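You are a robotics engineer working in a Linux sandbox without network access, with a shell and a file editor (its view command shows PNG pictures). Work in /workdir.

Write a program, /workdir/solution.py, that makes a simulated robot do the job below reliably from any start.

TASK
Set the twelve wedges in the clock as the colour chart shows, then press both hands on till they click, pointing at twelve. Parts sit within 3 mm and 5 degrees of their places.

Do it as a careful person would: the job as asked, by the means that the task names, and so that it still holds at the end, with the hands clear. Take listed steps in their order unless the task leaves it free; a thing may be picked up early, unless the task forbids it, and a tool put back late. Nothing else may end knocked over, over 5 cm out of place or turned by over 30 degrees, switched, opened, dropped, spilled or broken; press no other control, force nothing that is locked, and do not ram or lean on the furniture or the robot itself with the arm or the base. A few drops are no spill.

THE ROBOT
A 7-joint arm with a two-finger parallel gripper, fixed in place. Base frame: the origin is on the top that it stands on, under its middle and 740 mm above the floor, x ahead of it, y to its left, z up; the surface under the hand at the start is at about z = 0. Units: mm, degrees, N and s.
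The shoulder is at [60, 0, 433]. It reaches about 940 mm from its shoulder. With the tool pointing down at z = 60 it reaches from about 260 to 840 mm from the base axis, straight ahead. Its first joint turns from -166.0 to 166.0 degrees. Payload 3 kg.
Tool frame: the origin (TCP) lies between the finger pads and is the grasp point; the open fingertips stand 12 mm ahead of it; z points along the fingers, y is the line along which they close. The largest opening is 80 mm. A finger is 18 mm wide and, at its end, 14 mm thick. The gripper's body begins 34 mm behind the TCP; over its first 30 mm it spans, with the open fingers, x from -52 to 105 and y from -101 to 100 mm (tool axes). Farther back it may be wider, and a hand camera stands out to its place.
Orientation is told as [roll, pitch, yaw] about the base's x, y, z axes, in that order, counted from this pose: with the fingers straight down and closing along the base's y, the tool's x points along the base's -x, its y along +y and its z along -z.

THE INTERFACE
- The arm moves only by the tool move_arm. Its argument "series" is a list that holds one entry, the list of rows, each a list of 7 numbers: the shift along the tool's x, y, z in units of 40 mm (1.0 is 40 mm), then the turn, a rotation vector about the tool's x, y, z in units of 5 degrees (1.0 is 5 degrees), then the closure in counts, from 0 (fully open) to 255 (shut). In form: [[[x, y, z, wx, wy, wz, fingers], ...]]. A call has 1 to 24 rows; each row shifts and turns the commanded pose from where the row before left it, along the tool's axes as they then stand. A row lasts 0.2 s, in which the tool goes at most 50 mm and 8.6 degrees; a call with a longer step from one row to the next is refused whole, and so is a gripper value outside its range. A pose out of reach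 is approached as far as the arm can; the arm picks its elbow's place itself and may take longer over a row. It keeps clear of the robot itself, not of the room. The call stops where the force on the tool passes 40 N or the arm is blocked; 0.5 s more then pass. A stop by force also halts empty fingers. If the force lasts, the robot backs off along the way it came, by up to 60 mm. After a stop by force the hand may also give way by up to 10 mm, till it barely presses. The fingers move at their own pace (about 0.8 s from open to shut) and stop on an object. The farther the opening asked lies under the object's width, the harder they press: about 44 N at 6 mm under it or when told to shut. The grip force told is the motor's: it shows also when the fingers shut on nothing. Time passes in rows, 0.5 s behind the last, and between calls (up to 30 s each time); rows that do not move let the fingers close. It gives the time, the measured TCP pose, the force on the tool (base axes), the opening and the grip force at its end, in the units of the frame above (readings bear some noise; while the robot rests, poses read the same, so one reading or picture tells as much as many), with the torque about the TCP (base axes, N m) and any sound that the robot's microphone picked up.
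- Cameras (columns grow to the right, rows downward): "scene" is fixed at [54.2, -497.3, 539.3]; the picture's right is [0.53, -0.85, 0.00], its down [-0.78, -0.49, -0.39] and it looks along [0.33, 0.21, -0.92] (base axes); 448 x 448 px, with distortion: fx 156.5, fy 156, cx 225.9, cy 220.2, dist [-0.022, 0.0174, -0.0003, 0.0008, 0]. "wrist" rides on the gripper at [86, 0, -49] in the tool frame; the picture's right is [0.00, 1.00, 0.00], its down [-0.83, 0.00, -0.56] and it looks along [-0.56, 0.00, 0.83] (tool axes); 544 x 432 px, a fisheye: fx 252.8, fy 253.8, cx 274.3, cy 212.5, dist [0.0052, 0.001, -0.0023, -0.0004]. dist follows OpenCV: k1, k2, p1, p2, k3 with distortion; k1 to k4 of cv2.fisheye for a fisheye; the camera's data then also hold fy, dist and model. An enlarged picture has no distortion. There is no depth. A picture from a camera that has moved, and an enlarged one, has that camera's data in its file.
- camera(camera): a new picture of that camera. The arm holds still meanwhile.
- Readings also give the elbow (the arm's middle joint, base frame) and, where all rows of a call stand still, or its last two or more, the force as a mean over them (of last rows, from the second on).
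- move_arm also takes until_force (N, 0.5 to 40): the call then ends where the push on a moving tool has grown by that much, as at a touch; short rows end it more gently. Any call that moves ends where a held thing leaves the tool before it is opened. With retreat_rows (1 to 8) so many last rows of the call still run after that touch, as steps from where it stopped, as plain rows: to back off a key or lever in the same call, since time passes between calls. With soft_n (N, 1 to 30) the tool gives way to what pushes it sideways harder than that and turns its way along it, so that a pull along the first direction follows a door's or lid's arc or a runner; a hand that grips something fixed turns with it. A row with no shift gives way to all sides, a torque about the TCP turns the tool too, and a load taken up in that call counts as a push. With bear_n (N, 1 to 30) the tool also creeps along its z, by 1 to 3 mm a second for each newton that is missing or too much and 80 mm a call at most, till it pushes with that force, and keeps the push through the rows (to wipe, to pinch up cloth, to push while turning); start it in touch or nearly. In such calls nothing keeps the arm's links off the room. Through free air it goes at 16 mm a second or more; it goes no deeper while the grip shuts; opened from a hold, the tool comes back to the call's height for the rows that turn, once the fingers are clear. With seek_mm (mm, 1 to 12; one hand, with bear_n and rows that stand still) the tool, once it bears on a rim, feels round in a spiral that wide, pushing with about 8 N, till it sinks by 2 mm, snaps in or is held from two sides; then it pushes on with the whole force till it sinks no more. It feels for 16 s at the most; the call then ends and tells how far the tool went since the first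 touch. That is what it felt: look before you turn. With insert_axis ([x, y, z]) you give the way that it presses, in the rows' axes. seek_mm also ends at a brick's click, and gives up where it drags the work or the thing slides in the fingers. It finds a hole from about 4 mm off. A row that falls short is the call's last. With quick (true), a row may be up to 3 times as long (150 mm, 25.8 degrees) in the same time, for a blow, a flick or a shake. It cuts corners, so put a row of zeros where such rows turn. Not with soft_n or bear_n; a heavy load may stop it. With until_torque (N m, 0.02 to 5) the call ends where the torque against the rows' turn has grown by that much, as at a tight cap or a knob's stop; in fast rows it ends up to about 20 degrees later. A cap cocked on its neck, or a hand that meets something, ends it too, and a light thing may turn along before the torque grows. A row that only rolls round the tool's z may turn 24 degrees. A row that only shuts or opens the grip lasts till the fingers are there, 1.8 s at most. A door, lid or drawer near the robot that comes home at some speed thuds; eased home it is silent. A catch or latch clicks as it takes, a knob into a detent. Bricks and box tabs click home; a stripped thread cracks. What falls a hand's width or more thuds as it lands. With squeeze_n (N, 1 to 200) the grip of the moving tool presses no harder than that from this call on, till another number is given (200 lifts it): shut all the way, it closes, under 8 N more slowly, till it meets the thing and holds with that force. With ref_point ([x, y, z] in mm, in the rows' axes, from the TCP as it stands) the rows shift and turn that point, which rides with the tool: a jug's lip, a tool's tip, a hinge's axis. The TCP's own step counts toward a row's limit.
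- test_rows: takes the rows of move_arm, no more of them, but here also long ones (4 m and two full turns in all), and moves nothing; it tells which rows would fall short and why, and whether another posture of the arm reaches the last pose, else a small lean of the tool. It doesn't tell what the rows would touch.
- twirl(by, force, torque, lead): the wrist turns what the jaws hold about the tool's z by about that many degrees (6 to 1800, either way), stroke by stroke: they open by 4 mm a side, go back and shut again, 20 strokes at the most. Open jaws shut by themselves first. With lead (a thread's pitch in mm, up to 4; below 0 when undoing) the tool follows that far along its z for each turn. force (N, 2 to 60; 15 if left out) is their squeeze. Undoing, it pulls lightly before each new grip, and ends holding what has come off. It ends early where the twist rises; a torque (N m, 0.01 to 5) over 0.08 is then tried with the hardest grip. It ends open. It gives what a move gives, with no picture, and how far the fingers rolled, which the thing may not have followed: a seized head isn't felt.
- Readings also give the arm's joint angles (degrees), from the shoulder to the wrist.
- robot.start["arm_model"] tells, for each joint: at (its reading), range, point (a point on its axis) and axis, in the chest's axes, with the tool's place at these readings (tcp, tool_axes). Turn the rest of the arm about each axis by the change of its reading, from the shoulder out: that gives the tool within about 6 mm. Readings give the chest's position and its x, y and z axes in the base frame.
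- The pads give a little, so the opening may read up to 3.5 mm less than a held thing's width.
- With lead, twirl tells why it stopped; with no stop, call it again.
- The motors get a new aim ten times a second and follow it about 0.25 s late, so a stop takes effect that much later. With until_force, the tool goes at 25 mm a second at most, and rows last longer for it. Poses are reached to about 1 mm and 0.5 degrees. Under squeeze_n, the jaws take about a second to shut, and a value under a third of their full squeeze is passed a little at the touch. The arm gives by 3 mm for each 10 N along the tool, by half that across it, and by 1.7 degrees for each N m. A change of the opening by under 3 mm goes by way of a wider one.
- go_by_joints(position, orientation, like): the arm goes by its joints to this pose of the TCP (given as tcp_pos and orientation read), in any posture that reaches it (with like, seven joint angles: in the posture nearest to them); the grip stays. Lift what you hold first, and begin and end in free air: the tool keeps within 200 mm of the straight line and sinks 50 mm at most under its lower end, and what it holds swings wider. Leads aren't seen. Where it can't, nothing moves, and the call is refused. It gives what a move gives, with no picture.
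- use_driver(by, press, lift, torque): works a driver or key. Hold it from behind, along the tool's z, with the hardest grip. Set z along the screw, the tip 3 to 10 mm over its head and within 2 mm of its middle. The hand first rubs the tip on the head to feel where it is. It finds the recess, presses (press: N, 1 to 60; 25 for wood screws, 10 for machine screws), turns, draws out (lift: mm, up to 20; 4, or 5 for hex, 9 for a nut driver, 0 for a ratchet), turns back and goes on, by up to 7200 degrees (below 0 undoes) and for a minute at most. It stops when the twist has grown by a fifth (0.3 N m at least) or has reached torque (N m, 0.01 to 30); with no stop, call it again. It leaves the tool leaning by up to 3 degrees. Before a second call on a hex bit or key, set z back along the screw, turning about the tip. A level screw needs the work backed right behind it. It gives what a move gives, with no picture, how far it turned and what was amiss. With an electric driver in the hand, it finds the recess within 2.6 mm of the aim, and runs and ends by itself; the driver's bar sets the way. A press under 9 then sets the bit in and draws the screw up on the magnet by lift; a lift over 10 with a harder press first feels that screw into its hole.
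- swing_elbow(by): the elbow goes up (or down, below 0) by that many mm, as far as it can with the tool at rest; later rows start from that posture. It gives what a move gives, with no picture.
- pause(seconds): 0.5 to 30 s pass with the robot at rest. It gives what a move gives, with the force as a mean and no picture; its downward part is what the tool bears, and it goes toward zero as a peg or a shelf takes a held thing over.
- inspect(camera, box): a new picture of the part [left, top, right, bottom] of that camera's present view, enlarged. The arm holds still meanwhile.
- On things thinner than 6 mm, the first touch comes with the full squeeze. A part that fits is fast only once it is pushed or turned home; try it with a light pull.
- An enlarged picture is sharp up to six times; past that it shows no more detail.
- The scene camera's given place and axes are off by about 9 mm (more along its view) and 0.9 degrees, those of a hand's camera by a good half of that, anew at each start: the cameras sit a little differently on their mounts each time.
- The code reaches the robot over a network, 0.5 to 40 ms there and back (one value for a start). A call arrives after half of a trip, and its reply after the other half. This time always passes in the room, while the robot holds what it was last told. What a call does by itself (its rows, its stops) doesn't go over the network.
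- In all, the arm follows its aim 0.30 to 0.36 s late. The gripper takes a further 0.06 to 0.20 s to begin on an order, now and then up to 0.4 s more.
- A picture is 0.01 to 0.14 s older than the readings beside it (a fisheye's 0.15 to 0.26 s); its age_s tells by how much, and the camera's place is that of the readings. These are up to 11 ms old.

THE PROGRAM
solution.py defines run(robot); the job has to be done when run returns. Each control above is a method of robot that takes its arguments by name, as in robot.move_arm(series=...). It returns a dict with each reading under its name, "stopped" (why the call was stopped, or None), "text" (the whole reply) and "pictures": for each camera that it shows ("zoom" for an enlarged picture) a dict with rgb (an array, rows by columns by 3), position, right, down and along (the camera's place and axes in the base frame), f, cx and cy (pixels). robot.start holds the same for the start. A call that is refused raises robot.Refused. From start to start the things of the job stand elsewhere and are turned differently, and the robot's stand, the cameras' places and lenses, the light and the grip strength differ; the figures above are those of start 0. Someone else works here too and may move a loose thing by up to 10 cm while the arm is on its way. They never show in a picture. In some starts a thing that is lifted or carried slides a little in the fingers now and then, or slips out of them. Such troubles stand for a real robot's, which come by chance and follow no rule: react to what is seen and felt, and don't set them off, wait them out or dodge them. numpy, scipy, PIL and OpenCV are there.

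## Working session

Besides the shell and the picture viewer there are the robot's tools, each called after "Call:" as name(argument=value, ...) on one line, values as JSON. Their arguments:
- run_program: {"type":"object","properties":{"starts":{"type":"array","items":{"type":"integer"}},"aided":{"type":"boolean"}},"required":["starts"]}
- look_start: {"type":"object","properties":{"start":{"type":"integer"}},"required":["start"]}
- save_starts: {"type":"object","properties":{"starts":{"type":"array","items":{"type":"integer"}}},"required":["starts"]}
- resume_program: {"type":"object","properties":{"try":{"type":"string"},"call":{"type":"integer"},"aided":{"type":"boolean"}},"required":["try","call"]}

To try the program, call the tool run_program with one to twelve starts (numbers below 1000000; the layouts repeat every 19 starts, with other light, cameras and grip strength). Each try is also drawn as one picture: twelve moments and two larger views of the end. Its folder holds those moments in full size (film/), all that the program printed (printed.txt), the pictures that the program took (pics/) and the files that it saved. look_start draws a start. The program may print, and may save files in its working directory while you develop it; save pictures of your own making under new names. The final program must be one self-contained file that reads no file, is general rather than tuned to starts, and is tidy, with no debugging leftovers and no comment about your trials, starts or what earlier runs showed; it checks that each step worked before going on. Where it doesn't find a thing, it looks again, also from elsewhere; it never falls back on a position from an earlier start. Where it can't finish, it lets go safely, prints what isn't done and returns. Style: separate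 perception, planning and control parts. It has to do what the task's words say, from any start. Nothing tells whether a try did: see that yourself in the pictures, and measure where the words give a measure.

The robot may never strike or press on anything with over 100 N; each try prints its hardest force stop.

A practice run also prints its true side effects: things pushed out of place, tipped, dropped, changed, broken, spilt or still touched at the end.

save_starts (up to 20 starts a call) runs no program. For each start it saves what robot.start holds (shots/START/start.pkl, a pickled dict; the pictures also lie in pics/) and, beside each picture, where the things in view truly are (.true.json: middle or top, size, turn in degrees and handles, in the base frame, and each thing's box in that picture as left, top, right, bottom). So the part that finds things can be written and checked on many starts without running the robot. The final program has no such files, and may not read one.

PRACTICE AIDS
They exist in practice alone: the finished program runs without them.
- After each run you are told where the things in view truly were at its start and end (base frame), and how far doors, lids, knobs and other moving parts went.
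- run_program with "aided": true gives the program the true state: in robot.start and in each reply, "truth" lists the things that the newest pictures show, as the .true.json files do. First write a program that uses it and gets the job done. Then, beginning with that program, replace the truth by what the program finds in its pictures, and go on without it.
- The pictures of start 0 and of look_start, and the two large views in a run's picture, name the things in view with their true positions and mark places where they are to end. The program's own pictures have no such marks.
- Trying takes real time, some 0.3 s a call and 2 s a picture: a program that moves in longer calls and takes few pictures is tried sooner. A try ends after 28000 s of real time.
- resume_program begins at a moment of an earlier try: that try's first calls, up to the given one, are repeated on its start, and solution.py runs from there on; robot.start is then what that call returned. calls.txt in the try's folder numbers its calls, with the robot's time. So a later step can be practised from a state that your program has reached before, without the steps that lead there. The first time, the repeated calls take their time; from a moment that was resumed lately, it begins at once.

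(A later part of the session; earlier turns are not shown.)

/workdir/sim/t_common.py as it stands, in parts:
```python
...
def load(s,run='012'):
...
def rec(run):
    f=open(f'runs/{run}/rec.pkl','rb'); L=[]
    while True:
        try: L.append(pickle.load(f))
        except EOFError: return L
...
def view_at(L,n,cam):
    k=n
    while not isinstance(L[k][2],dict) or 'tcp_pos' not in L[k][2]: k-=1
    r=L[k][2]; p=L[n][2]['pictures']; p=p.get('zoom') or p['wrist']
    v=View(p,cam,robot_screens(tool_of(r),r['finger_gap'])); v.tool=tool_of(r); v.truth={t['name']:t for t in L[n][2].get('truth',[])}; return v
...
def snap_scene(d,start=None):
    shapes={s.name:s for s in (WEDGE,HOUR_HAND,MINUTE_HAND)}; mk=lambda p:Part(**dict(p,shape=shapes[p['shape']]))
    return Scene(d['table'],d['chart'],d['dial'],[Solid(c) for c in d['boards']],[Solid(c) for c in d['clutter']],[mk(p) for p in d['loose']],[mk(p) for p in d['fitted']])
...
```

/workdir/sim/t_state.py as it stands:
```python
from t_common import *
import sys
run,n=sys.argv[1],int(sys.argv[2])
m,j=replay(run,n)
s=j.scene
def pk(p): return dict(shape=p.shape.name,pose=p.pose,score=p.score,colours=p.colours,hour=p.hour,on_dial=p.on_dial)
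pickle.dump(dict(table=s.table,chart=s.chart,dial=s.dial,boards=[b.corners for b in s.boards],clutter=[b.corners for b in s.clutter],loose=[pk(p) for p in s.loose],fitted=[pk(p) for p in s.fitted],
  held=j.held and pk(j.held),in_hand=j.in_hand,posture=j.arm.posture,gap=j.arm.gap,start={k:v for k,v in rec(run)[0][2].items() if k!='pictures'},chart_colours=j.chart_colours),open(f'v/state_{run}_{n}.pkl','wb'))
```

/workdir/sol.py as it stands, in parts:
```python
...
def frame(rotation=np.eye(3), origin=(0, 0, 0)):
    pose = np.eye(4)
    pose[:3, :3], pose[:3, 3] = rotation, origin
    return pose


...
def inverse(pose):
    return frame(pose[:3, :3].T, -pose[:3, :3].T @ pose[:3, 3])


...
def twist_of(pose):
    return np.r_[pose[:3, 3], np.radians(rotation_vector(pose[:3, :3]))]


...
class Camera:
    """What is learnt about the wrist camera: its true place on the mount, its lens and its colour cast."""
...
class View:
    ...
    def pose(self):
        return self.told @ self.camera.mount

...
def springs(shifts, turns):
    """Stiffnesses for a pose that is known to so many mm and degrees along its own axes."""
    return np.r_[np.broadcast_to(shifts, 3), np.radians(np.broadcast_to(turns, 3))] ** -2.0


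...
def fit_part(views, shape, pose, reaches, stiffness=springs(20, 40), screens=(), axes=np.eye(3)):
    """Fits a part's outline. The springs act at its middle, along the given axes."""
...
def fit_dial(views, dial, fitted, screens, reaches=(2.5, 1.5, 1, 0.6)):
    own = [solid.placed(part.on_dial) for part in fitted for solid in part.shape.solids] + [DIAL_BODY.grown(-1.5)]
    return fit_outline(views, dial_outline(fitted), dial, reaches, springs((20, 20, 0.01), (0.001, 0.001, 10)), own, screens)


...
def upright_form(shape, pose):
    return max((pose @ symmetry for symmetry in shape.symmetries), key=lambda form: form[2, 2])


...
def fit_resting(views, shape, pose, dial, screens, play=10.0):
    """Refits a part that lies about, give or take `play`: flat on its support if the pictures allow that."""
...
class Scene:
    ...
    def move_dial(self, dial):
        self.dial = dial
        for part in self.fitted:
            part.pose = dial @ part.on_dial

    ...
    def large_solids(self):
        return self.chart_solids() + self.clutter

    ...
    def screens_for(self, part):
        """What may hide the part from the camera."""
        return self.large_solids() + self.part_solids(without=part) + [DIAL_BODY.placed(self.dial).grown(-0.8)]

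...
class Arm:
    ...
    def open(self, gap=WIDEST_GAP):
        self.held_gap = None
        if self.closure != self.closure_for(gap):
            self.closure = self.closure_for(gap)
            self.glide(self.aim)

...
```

View /workdir/v/a.png

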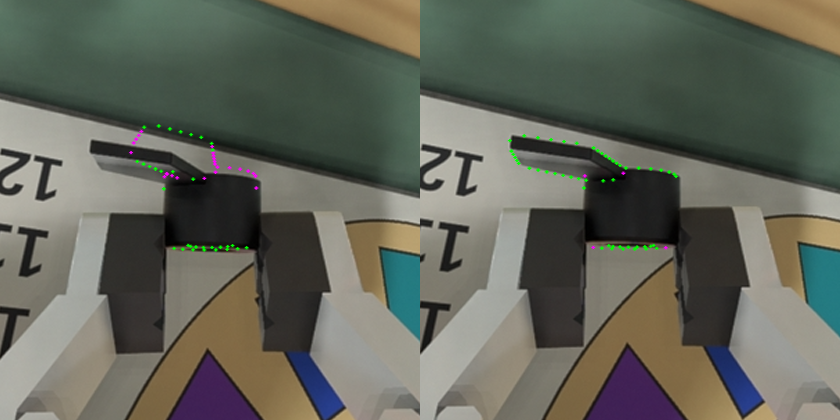

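```bash
cd /workdir && sleep 400; cat v/rp.log; cat > t_fin.py <<'E'
"""final looks: seated vs free fits of fitted parts"""
from t_common import *
import sys
for run in sys.argv[1:]:
    L=rec(run); S=pickle.load(open(f'v/hover_{run}.pkl','rb'))
    ex=[int(l.split()[0]) for l in open(f'runs/{run}/trace.txt') if '>examine' in l and l.rstrip().endswith(' 150')]
    for n0 in ex:
        d=[s for s in S if s['n']<=n0][-1]; sc=snap_scene(d); cam=Camera(); cam.mount,cam.lens,cam.balance=d['cam']
        ns=[n for n in range(n0,min(n0+16,len(L))) if L[n][0]=='inspect'][:3]
        views=[view_at(L,n,cam) for n in ns]
        f=fit_dial(views,sc.dial,sc.fitted,sc.large_solids()); sc.move_dial(frame(f.pose[:3,:3],(*f.pose[:2,3],sc.dial[2,3])))
        print(run,n0,ns,len(sc.fitted))
        for p in sc.fitted:
            scr=sc.screens_for(p)
            free=fit_part(views,p.shape,p.pose,(2,1.2,.7),springs(10,20),scr)
            r=fit_resting(views,p.shape,p.pose,sc.dial,scr)
            seat=fit_part(views,p.shape,sc.seat(p),(2,1.2,.7),springs((2,2,.3),(.5,.5,5)),scr)
            e=lambda f:np.r_[(t:=twist_of(inverse(sc.seat(p))@upright_form(p.shape,f.pose)))[:3],np.degrees(t[3:])]
            if np.abs(e(r)[3:]).max()>1.5 or np.abs(e(r)[:3]).max()>1 or seat.score<.75 or seat.score<free.score-.05:
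                print('  ',p.name,'free',round(free.score,2),round(free.count),e(free),'rest',round(r.score,2),e(r),'seat',round(seat.score,2),e(seat))
E
python t_fin.py 031_start61
```

```text
031_start63 66
The wedge 11 slipped out of the fingers.
031_start72 69
031_start61 690 [693, 696, 699] 12
   wedge 8 free 0.82 117 [ 0.14  1.1   0.03  4.76 -1.1   0.65] rest 0.82 [ 0.14  1.1   0.03  4.76 -1.1   0.65] seat 0.78 [-0.31  0.3  -0.03  0.01 -0.01 -0.06]
031_start61 718 [721, 724, 727] 12
031_start61 902 [905, 908, 911] 13
031_start61 990 [990, 993, 996] 13
031_start61 1078 [1078, 1081, 1084] 13
```

```bash
cd /workdir && python t_fin.py 031_start63 031_start72 023_start39 023_start40 023_start42 023_start45 023_start46 023_start47 023_start48 023_start49 023_start52 2>&1 | cut -c1-200; python tv.py 031_start63 | tail -12; python tv.py 031_start72 | tail -5
```

```text
031_start63 413 [416, 419, 422] 12
031_start63 459 [462, 465, 468] 14
   minute hand free 0.81 211 [-0.59  0.06  1.5  -3.92 -0.17 -0.11] rest 0.81 [-0.59  0.06  1.5  -3.92 -0.17 -0.11] seat 0.74 [-0.71  0.41  0.05  0.   -0.06 -0.1 ]
031_start72 471 [474, 477, 480] 12
031_start72 516 [519, 522, 525] 14
   wedge 3 free 0.95 127 [-0.14 -0.67 -0.85 -1.2   0.27 -0.53] rest 0.87 [-0.56 -0.31 -0.   -0.    0.    0.09] seat 0.89 [-0.49 -0.33 -0.07 -0.01  0.01  0.03]
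   hour hand free 0.92 90 [-0.26  0.12 -1.12  3.78 -1.12 -0.29] rest 0.92 [-0.26  0.12 -1.12  3.78 -1.12 -0.29] seat 0.86 [-0.57  0.15 -0.04 -0.    0.02 -0.45]
023_start39 409 [412, 415, 418] 12
023_start39 476 [479, 482, 485] 14
   minute hand free 0.84 209 [-0.08 -0.27  0.39 -4.76 -0.82  0.03] rest 0.84 [-0.08 -0.27  0.39 -4.76 -0.82  0.03] seat 0.79 [-0.08  0.39  0.08 -0.02 -0.15 -0.95]
023_start40 444 [447, 451, 455] 12
023_start40 521 [525, 529, 533] 14
   wedge 8 free 0.75 132 [ 0.32  1.08 -0.58  0.84 -0.43 -0.13] rest 0.73 [ 0.25  0.77  0.   -0.   -0.    0.16] seat 0.73 [ 0.24  0.77 -0.06 -0.   -0.01  0.12]
   wedge 9 free 0.76 130 [ 0.39  0.31  0.13  1.   -1.1  -0.76] rest 0.75 [ 0.28  0.18  0.   -0.   -0.   -0.88] seat 0.74 [ 0.26  0.15  0.01 -0.   -0.02 -0.79]
023_start42 403 [406, 409, 412] 12
023_start42 478 [481, 484, 487] 14
   hour hand free 0.9 93 [-0.31  0.24 -0.35  3.55 -0.62  1.94] rest 0.9 [-0.31 -0.05 -0.   -0.   -0.    2.35] seat 0.89 [-0.3   0.   -0.02  0.01 -0.01  2.17]
   minute hand free 0.78 215 [-0.29 -0.15  0.74 -4.79 -0.4  -0.54] rest 0.75 [-0.19  0.47  0.    0.   -0.   -1.13] seat 0.74 [-0.39  0.28  0.1  -0.   -0.12 -0.89]
023_start45 399 [402, 405, 408] 12
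023_start45 448 [451, 454, 457] 14
023_start46 504 [507, 510, 513] 12
023_start46 579 [582, 585, 588] 14
023_start47 479 [482, 485, 488] 12
023_start47 693 [696, 699, 702] 14
023_start48 595 [599, 603, 607] 12
023_start48 693 [696, 700, 704] 14
023_start49 418 [421, 424, 427] 12
023_start49 463 [466, 469, 472] 14
   hour hand free 0.85 86 [ 0.27  0.07 -0.63 -0.43 -5.31  2.01] rest 0.8 [-0.05  0.09 -0.   -0.   -0.    2.06] seat 0.8 [-0.07  0.13 -0.03 -0.01  0.01  1.8 ]
   minute hand free 0.84 199 [-0.16 -0.31 -0.07 -0.74 -1.87  0.75] rest 0.79 [-0.47 -0.22  0.   -0.   -0.    0.3 ] seat 0.79 [-0.4  -0.21  0.05 -0.   -0.11  0.3 ]
023_start52 527 [530, 533, 536] 12
023_start52 574 [577, 580, 583] 14
412 <fit_dial Fit(0.54,33) d[-0.86 0.58 0. -2.04] OK
413 >examine [227.3 301.3 -0.] 150 <found 
422 hour hand (w18 open38 lean9 at[461. 557. 19.]) c37
426 <fit_resting Fit(0.75,67) d[-0.14 0.23 0.33 0.07 -0.14 0.1] z2.0
436 <lower_into err[0.43 0.18 1.66] rot[0. 0.03 -0.21] lean22
437 ~move_arm stopped in row 3: touch ['heard: snap'] [231.0, 300.4, 45.5] F[-0.7, -1.0, -1.3]
437 <press_home True 6N h0.8 OK
441 minute hand (w18 open38 lean7 at[493. -34. 15.]) c21
454 ~move_arm stopped in row 9: touch ['heard: snap'] [225.4, 299.9, 55.7] F[0.5, -1.4, -1.7]
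455 ~move_arm ['heard: pop'] [224.3, 300.0, 56.8] F[-0.2, -0.3, 0.1] OK
459 >examine [226.2 300.6 -0.] 150 <found 
468 end
498 <fit_dial Fit(0.80,40) d[0.03 -0.74 0. -0.05] OK
498 minute hand (w18 open38 lean4 at[397. -87. 24.]) c11
511 ~move_arm stopped in row 9: touch ['heard: snap'] [308.4, 189.0, 58.8] F[0.0, 0.9, -3.5] OK
516 >examine [308.5 189.4 -0.] 150 <found 
525 end
```

```bash
cd /workdir && grep -l "pop" runs/*/trace.txt; grep -h "heard" runs/*/trace.txt | grep -o "heard: [a-z ,]*" | sort | uniq -c; python - <<'E'
from t_common import *
L=rec('031_start63')
for n in range(449,460):
    nm,k,r=L[n]
    print(n,nm,{a:(b if a!='series' else (len(b[0]),np.round(np.sum(b[0],axis=0)[:6]*[40,40,40,5,5,5],2),b[0][-1][-1])) for a,b in k.items()})
    if 'tcp_pos' in r: print('    ',r['tcp_pos'],r['orientation'],r['contact_force'],r.get('wrist_torque'),r['finger_gap'],[l for l in r['text'].splitlines() if 'heard' in l or 'stop' in l])
    for t in r.get('truth',[]):
        if 'hand' in t['name'] or 'dial' in t['name']: print('       ',{k:v for k,v in t.items() if k!='box'})
E
ls runs/031_start63; cat runs/031_start63/printed.txt | tail
```

```text
runs/023_start49/trace.txt
runs/025_start55/trace.txt
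runs/031_start63/trace.txt
      3 heard: pop
     45 heard: snap
449 go_by_joints {'position': [224.8767868752591, 300.271479232617, 95.09986045155803], 'orientation': [0.00022708957067344286, 7.500050878754421, -166.31948498308878], 'like': [70.31948143324784, 27.585800083478066, -19.232750763780462, 146.94659358082188, -104.6009858886911, -4.084883381413057, -35.25042452971976]}
     [224.9, 300.1, 95.2] [0.0, 7.6, -166.6] [-0.1, 0.4, 0.1] [-0.01, 0.0, 0.0] 16.3 []
        {'name': 'clock dial', 'centre': [237.0, 300.0, 25.0], 'size': [256.0, 276.0, 50.0], 'yaw': -91.0, 'tilt': 0, 'foot_top_z': [0.0, 50.0]}
        {'name': 'minute hand', 'centre': [246.0, 300.0, 88.0], 'size': [18.0, 58.0, 14.0], 'yaw': -91.0, 'tilt': 0, 'foot_top_z': [81.0, 96.0]}
450 pause {'seconds': 0.8}
     [224.9, 300.2, 95.3] [0.0, 7.6, -166.6] [0.2, -0.1, 0.1] [-0.01, -0.04, 0.01] 16.3 []
        {'name': 'clock dial', 'centre': [237.0, 300.0, 25.0], 'size': [256.0, 276.0, 50.0], 'yaw': -91.0, 'tilt': 0, 'foot_top_z': [0.0, 50.0]}
        {'name': 'minute hand', 'centre': [246.0, 300.0, 88.0], 'size': [18.0, 58.0, 14.0], 'yaw': -91.0, 'tilt': 0, 'foot_top_z': [81.0, 96.0]}
451 inspect {'camera': 'wrist', 'box': [149, 132, 399, 382]}
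        {'name': 'clock dial', 'centre': [237.0, 300.0, 25.0], 'size': [256.0, 276.0, 50.0], 'yaw': -91.0, 'tilt': 0, 'foot_top_z': [0.0, 50.0]}
        {'name': 'hour hand', 'centre': [241.0, 300.0, 35.0], 'size': [18.0, 45.0, 12.0], 'yaw': -91.0, 'tilt': 0, 'foot_top_z': [29.0, 41.0]}
        {'name': 'minute hand', 'centre': [246.0, 300.0, 88.0], 'size': [18.0, 58.0, 14.0], 'yaw': -91.0, 'tilt': 0, 'foot_top_z': [81.0, 96.0]}
452 move_arm {'series': (8, array([-3.11,  0.17, 24.37, -0.13, -0.07,  0.23]), 255), 'until_force': 4}
     [224.6, 300.1, 71.1] [0.0, 7.6, -166.6] [-0.5, -1.2, -0.3] [0.04, -0.01, -0.01] 16.3 []
        {'name': 'clock dial', 'centre': [237.0, 300.0, 25.0], 'size': [256.0, 276.0, 50.0], 'yaw': -91.0, 'tilt': 0, 'foot_top_z': [0.0, 50.0]}
        {'name': 'hour hand', 'centre': [241.0, 300.0, 35.0], 'size': [18.0, 45.0, 12.0], 'yaw': -91.0, 'tilt': 0, 'foot_top_z': [29.0, 41.0]}
        {'name': 'minute hand', 'centre': [246.0, 300.0, 64.0], 'size': [18.0, 58.0, 14.0], 'yaw': -91.0, 'tilt': 0, 'foot_top_z': [57.0, 72.0]}
453 move_arm {'series': (2, array([-0.31,  0.16,  5.38, -0.13, -0.07,  0.23]), 255), 'until_force': 4}
     [225.8, 300.1, 65.5] [0.0, 7.6, -166.6] [0.6, -0.1, -0.5] [0.02, -0.02, 0.03] 16.3 []
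        {'name': 'clock dial', 'centre': [237.0, 300.0, 25.0], 'size': [256.0, 276.0, 50.0], 'yaw': -91.0, 'tilt': 0, 'foot_top_z': [0.0, 50.0]}
        {'name': 'hour hand', 'centre': [241.0, 300.0, 35.0], 'size': [18.0, 45.0, 12.0], 'yaw': -91.0, 'tilt': 0, 'foot_top_z': [29.0, 41.0]}
        {'name': 'minute hand', 'centre': [247.0, 300.0, 59.0], 'size': [18.0, 58.0, 14.0], 'yaw': -91.0, 'tilt': 0, 'foot_top_z': [52.0, 66.0]}
454 move_arm {'series': (10, array([-2.52, -0.18, 13.56, -0.13, -0.07,  0.23]), 255), 'until_force': 4}
     [225.4, 299.9, 55.7] [0.4, 7.4, -167.0] [0.5, -1.4, -1.7] [0.11, -0.02, 0.04] 16.3 ['heard: snap', "stopped in row 9: the force on the tool changed by as much as was asked; the commanded pose now lies on the row's line, as far along as the tool got"]
        {'name': 'clock dial', 'centre': [237.0, 300.0, 25.0], 'size': [256.0, 276.0, 50.0], 'yaw': -92.0, 'tilt': 0, 'foot_top_z': [0.0, 50.0]}
        {'name': 'hour hand', 'centre': [240.0, 300.0, 35.0], 'size': [18.0, 45.0, 12.0], 'yaw': -91.0, 'tilt': 0, 'foot_top_z': [29.0, 41.0]}
        {'name': 'minute hand', 'centre': [247.0, 299.0, 49.0], 'size': [18.0, 58.0, 14.0], 'yaw': -92.0, 'tilt': 0, 'foot_top_z': [42.0, 56.0]}
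455 move_arm {'series': (1, array([0., 0., 0., 0., 0., 0.]), 172)}
     [224.3, 300.0, 56.8] [0.3, 7.4, -167.0] [-0.2, -0.3, 0.1] [0.02, 0.01, 0.02] 25.7 ['heard: pop']
        {'name': 'clock dial', 'centre': [237.0, 300.0, 25.0], 'size': [256.0, 276.0, 50.0], 'yaw': -92.0, 'tilt': 0, 'foot_top_z': [0.0, 50.0]}
        {'name': 'hour hand', 'centre': [240.0, 300.0, 35.0], 'size': [18.0, 45.0, 12.0], 'yaw': -91.0, 'tilt': 0, 'foot_top_z': [29.0, 41.0]}
        {'name': 'minute hand', 'centre': [247.0, 300.0, 50.0], 'size': [18.0, 58.0, 14.0], 'yaw': -92.0, 'tilt': 0, 'foot_top_z': [43.0, 57.0]}
456 move_arm {'series': (6, array([  5.15,   0.28, -39.67,   0.  ,   0.  ,   0.  ]), 172)}
     [223.9, 300.4, 96.4] [0.4, 7.4, -167.0] [0.4, 0.2, 0.6] [0.0, 0.02, 0.0] 25.7 []
        {'name': 'clock dial', 'centre': [237.0, 300.0, 25.0], 'size': [256.0, 276.0, 50.0], 'yaw': -92.0, 'tilt': 0, 'foot_top_z': [0.0, 50.0]}
        {'name': 'hour hand', 'centre': [240.0, 300.0, 35.0], 'size': [18.0, 45.0, 12.0], 'yaw': -91.0, 'tilt': 0, 'foot_top_z': [29.0, 41.0]}
        {'name': 'minute hand', 'centre': [247.0, 300.0, 50.0], 'size': [18.0, 58.0, 14.0], 'yaw': -92.0, 'tilt': 0, 'foot_top_z': [43.0, 57.0]}
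457 pause {'seconds': 0.8}
     [224.0, 300.5, 96.5] [0.3, 7.4, -167.0] [0.7, -0.3, -0.1] [0.0, 0.03, -0.02] 25.7 []
        {'name': 'clock dial', 'centre': [237.0, 300.0, 25.0], 'size': [256.0, 276.0, 50.0], 'yaw': -92.0, 'tilt': 0, 'foot_top_z': [0.0, 50.0]}
        {'name': 'hour hand', 'centre': [240.0, 300.0, 35.0], 'size': [18.0, 45.0, 12.0], 'yaw': -91.0, 'tilt': 0, 'foot_top_z': [29.0, 41.0]}
        {'name': 'minute hand', 'centre': [247.0, 300.0, 50.0], 'size': [18.0, 58.0, 14.0], 'yaw': -92.0, 'tilt': 0, 'foot_top_z': [43.0, 57.0]}
458 inspect {'camera': 'wrist', 'box': [149, 132, 399, 382]}
        {'name': 'clock dial', 'centre': [237.0, 300.0, 25.0], 'size': [256.0, 276.0, 50.0], 'yaw': -92.0, 'tilt': 0, 'foot_top_z': [0.0, 50.0]}
        {'name': 'hour hand', 'centre': [240.0, 300.0, 35.0], 'size': [18.0, 45.0, 12.0], 'yaw': -91.0, 'tilt': 0, 'foot_top_z': [29.0, 41.0]}
        {'name': 'minute hand', 'centre': [247.0, 300.0, 50.0], 'size': [18.0, 58.0, 14.0], 'yaw': -92.0, 'tilt': 0, 'foot_top_z': [43.0, 57.0]}
459 move_arm {'series': (1, array([0., 0., 0., 0., 0., 0.]), 0)}
     [224.0, 300.5, 96.4] [0.3, 7.4, -167.0] [-0.4, 1.1, -0.2] [-0.01, -0.03, 0.03] 80.1 []
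        {'name': 'clock dial', 'centre': [237.0, 300.0, 25.0], 'size': [256.0, 276.0, 50.0], 'yaw': -92.0, 'tilt': 0, 'foot_top_z': [0.0, 50.0]}
        {'name': 'hour hand', 'centre': [240.0, 300.0, 35.0], 'size': [18.0, 45.0, 12.0], 'yaw': -91.0, 'tilt': 0, 'foot_top_z': [29.0, 41.0]}
        {'name': 'minute hand', 'centre': [247.0, 300.0, 50.0], 'size': [18.0, 58.0, 14.0], 'yaw': -92.0, 'tilt': 0, 'foot_top_z': [43.0, 57.0]}
calls.txt
film
film.png
pics
printed.txt
rec.pkl
solution.py
survey.pkl
trace.txt
Done: all parts sit within 1.6 mm and 3.9 degrees of their places; both hands clicked.
calls 468 sim 770 real 896 cpu 86
```

```bash
cd /workdir; cat > t_snap.py <<'E'
from t_common import *
import glob,sys
for p in sorted(glob.glob('runs/*/trace.txt')):
    if 'heard' not in open(p).read(): continue
    run=p.split('/')[1]
    try: L=rec(run)
    except Exception as e: continue
    for n,(nm,k,r) in enumerate(L):
        if isinstance(r,dict) and 'heard: snap' in r.get('text','') and nm=='move_arm' and n+2<len(L):
            a,b=L[n+1][2],L[n+2][2]
            if not isinstance(a,dict) or 'tcp_pos' not in a: continue
            tz=lambda r:[(t['name'][0],t['centre'][2]) for t in r.get('truth',[]) if 'hand' in t['name'] and t['centre'][2]>30]
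            print(run,n,'F',np.array(r['contact_force']),'T',np.array(r['wrist_torque']),'uf',k.get('until_force'),'stop' if r['stopped'] else '-','d',np.array(a['tcp_pos'])-r['tcp_pos'],np.array(a['orientation'])-r['orientation'],'POP' if 'pop' in a['text']+b['text'] else '',tz(r),tz(b))
E
python t_snap.py
```

```text
018_start0 349 F [ 0.2 -1.   1.1] T [ 0.13 -0.05 -0.05] uf 10 stop d [ 0.  -0.1 -0.1] [0.1 0.  0. ]  [('h', 35.0)] [('h', 35.0)]
018_start0 368 F [-0.7  1.1 -0.7] T [ 0.01 -0.01  0.01] uf 6 stop d [0.1 0.  1.2] [0. 0. 0.]  [('h', 35.0), ('m', 49.0)] [('h', 35.0), ('m', 49.0)]
018_start4 414 F [-0.3  0.7 -2.6] T [ 0.1  -0.04  0.  ] uf 4 stop d [ 1.4 -0.6  1. ] [0. 0. 0.]  [('h', 35.0)] [('h', 35.0)]
023_start39 454 F [ 0.3  2.1 -3.3] T [ 0.01 -0.05 -0.02] uf 4 stop d [-1.1 -1.2  1. ] [0. 0. 0.]  [('h', 35.0)] [('h', 35.0)]
023_start39 471 F [ 0.2  0.1 -2.3] T [-0.01  0.09  0.01] uf 4 stop d [0.  0.2 1. ] [0. 0. 0.]  [('h', 35.0), ('m', 49.0)] [('h', 35.0), ('m', 49.0)]
023_start40 491 F [-0.5  0.3  0.6] T [-0.15 -0.05 -0.07] uf 10 stop d [-0.1  0.   0. ] [ 0.   0.  -0.1]  [('h', 35.0)] [('h', 35.0)]
023_start40 516 F [ 0.3  0.7 -2.5] T [ 0.13  0.07 -0.08] uf 6 stop d [ 0.3 -0.3  1. ] [0.1 0.4 0. ]  [('h', 35.0), ('m', 50.0)] [('h', 35.0), ('m', 49.0)]
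023_start42 454 F [ 1.8 -0.3 -2.5] T [ 0.09 -0.07  0.  ] uf 4 stop d [0.  0.2 1.1] [0. 0. 0.]  [('h', 35.0)] [('h', 35.0)]
023_start42 473 F [-0.7 -0.2 -1.1] T [-0.06  0.09 -0.01] uf 6 stop d [ 0.8 -0.3  1.4] [0. 0. 0.]  [('h', 35.0), ('m', 49.0)] [('h', 35.0), ('m', 49.0)]
023_start45 425 F [-0.3 -0.2  0.7] T [ 0.04  0.06 -0.03] uf 10 stop d [1.4 0.1 0.1] [0. 0. 0.]  [('h', 35.0)] [('h', 35.0)]
023_start45 443 F [ 1.3  0.  -3.3] T [ 0.03  0.04 -0.04] uf 4 stop d [0.  0.  0.8] [0. 0. 0.]  [('h', 35.0), ('m', 49.0)] [('h', 35.0), ('m', 49.0)]
023_start46 551 F [-1.6 -1.8 -1.9] T [-0.11 -0.04  0.04] uf 6 stop d [0.5 0.3 0.2] [ 0.4 -0.4  0. ]  [('h', 35.0)] [('h', 35.0)]
023_start46 574 F [-1.7 -2.  -1.3] T [ 0.1   0.04 -0.04] uf 6 stop d [0.6 0.9 1. ] [0.4 0.3 0. ]  [('h', 35.0), ('m', 50.0)] [('h', 35.0), ('m', 49.0)]
023_start47 502 F [-1.2  1.   0.5] T [-0.06 -0.01  0.  ] uf 4 stop d [1.1 0.5 0.8] [0.1 0.  0.6]  [('h', 35.0)] [('h', 35.0)]
023_start47 688 F [-2.   2.9 -2.5] T [ 0.11 -0.02  0.02] uf 6 stop d [ 0.8 -1.   0.9] [0.1 0.  0. ]  [('h', 35.0), ('m', 50.0)] [('h', 35.0), ('m', 49.0)]
023_start48 622 F [-0.4  0.  -1.5] T [-0.01 -0.08 -0.02] uf 4 stop d [ 0.  -0.3  1. ] [-0.1  0.  -0.1]  [('h', 35.0)] [('h', 35.0)]
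023_start48 688 F [-0.9  0.4  0. ] T [ 0.09 -0.02  0.03] uf 10 stop d [-0.1  0.1  0. ] [-0.3 -0.4  0. ]  [('h', 35.0), ('m', 49.0)] [('h', 35.0), ('m', 49.0)]
023_start49 440 F [ 1.  -1.7 -1.9] T [0.03 0.   0.06] uf 4 stop d [ 0.2 -0.1  0.7] [-0.4 -0.1 -0.4] POP [('h', 35.0)] [('h', 35.0)]
023_start49 458 F [ 1.7 -0.3 -2.5] T [ 0.04 -0.04 -0.02] uf 4 stop d [ 0.1 -0.3  1. ] [0. 0. 0.]  [('h', 35.0), ('m', 49.0)] [('h', 35.0), ('m', 49.0)]
023_start52 552 F [ 0.3  0.  -3.2] T [-0.04 -0.02  0.  ] uf 4 stop d [0.1 0.2 0.5] [ 0.   0.1 -0.5]  [('h', 35.0)] [('h', 35.0)]
023_start52 569 F [-0.4 -0.4 -2.8] T [-0.01 -0.05 -0.02] uf 4 stop d [0.8 0.7 0.3] [0. 0. 0.]  [('h', 35.0), ('m', 49.0)] [('h', 35.0), ('m', 49.0)]
023_start55 471 F [ 0.8 -3.3 -1.5] T [ 0.15 -0.02 -0.01] uf 4 stop d [-0.2 -0.1  1. ] [0. 0. 0.]  [('h', 35.0)] [('h', 35.0)]
031_start43 450 F [ 1.3  1.3 -3.4] T [-0.05 -0.01 -0.02] uf 6 stop d [-0.8  0.3  1. ] [0.  0.  0.1]  [('h', 35.0)] [('h', 35.0)]
031_start43 480 F [-1.2 -2.1  3.3] T [ 0.09  0.04 -0.02] uf None - d [ 0.8  1.  -0.7] [0.  0.  0.5]  [('h', 35.0), ('m', 49.0)] [('h', 35.0), ('m', 49.0)]
031_start50 457 F [-2.4 -0.7 -0.5] T [ 0.09 -0.04  0.  ] uf 4 stop d [ 0.4 -0.7  1.1] [0. 0. 0.]  [('h', 35.0)] [('h', 35.0)]
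031_start50 475 F [ 0.1 -0.2 -0.2] T [-0.07 -0.01  0.03] uf 6 stop d [0.6 1.2 0.2] [0. 0. 0.]  [('h', 35.0), ('m', 49.0)] [('h', 35.0), ('m', 49.0)]
031_start55 328 F [ 1.1 -1.1 -0.7] T [-0.01  0.02 -0.03] uf 4 stop d [ 0.4 -0.1  1.3] [0. 0. 0.]  [('h', 35.0)] [('h', 35.0)]
031_start55 345 F [ 0.6 -1.5  0. ] T [0.   0.02 0.  ] uf 4 stop d [-0.7  0.7  0.2] [0. 0. 0.]  [('h', 35.0), ('m', 49.0)] [('h', 35.0), ('m', 49.0)]
031_start57 372 F [-0.2  0.  -0.7] T [-0.06  0.05 -0.01] uf 6 stop d [0.5 1.  1. ] [0. 0. 0.]  [('h', 35.0)] [('h', 35.0)]
031_start57 403 F [ 0.   1.4 -0.2] T [-0.01  0.06  0.04] uf 6 stop d [ 0.2 -0.1  0.7] [0. 0. 0.]  [('h', 35.0), ('m', 49.0)] [('h', 35.0), ('m', 49.0)]
031_start58 427 F [-0.2  0.7 -0.2] T [ 0.04  0.05 -0.05] uf 4 stop d [-0.1  0.1  0.7] [ 0.  -0.1  0. ]  [('h', 35.0)] [('h', 35.0)]
031_start58 444 F [-0.2  1.  -0.8] T [-0.03  0.01 -0.01] uf 4 stop d [-0.1 -0.1  0.9] [0. 0. 0.]  [('h', 35.0), ('m', 49.0)] [('h', 35.0), ('m', 49.0)]
031_start60 454 F [-1.3 -0.1 -0.1] T [0.01 0.08 0.02] uf 4 stop d [0.9 0.7 0.8] [0.  0.3 0.1]  [('h', 35.0)] [('h', 35.0)]
031_start60 474 F [-0.4  0.3 -0.9] T [ 0.04 -0.06 -0.05] uf 4 stop d [0. 0. 1.] [0.  0.  0.1]  [('h', 35.0), ('m', 49.0)] [('h', 35.0), ('m', 49.0)]
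031_start61 782 F [-1.3  0.  -1.2] T [-0.01 -0.02  0.01] uf 4 stop d [-0.1  0.   0.7] [0. 0. 0.]  [('h', 35.0)] [('h', 35.0)]
031_start63 437 F [-0.7 -1.  -1.3] T [ 0.1  -0.02  0.  ] uf 6 stop d [-0.1 -0.3  1. ] [ 0.   0.  -0.4]  [('h', 35.0)] [('h', 35.0)]
031_start63 454 F [ 0.5 -1.4 -1.7] T [ 0.11 -0.02  0.04] uf 4 stop d [-1.1  0.1  1.1] [-0.1  0.   0. ] POP [('h', 35.0), ('m', 49.0)] [('h', 35.0), ('m', 50.0)]
031_start70 396 F [-0.9  0.8 -2.3] T [-0.01  0.07 -0.06] uf 6 stop d [ 0.9 -0.9  1.2] [0.  0.  0.5]  [('h', 35.0)] [('h', 35.0)]
031_start70 414 F [-0.2  0.  -2.7] T [-0.07 -0.06  0.01] uf 4 stop d [0.  0.1 1.2] [0. 0. 0.]  [('h', 35.0), ('m', 49.0)] [('h', 35.0), ('m', 49.0)]
031_start72 494 F [-0.6 -1.3 -0.8] T [ 0.05 -0.08 -0.02] uf 4 stop d [-0.4  1.   0.8] [0.3 0.4 0. ]  [('h', 35.0)] [('h', 35.0)]
031_start72 511 F [ 0.   0.9 -3.5] T [ 0.01 -0.02  0.03] uf 4 stop d [0.2 0.4 0.7] [0.4 0.3 0. ]  [('h', 35.0), ('m', 49.0)] [('h', 35.0), ('m', 49.0)]
031_start73 495 F [ 1.  -1.1 -1.9] T [-0.04  0.    0.  ] uf 4 stop d [-0.9  0.5  0.7] [0. 0. 0.]  [('h', 35.0)] [('h', 35.0)]
031_start73 512 F [ 1.3 -0.4 -2.8] T [ 0.06 -0.01 -0.03] uf 4 stop d [0.  0.1 1.4] [0. 0. 0.]  [('h', 35.0), ('m', 49.0)] [('h', 35.0), ('m', 49.0)]
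031_start75 588 F [-0.1  0.5 -4.2] T [-0.07  0.01 -0.02] uf 4 stop d [1.1 0.  1.1] [0. 0. 0.]  [('h', 35.0)] [('h', 35.0)]
031_start75 607 F [ 1.  -1.9  1.8] T [ 0.02 -0.03 -0.02] uf 10 stop d [ 0.1  0.  -0.1] [ 0.   0.5 -0.5]  [('h', 35.0), ('m', 49.0)] [('h', 35.0), ('m', 49.0)]
```

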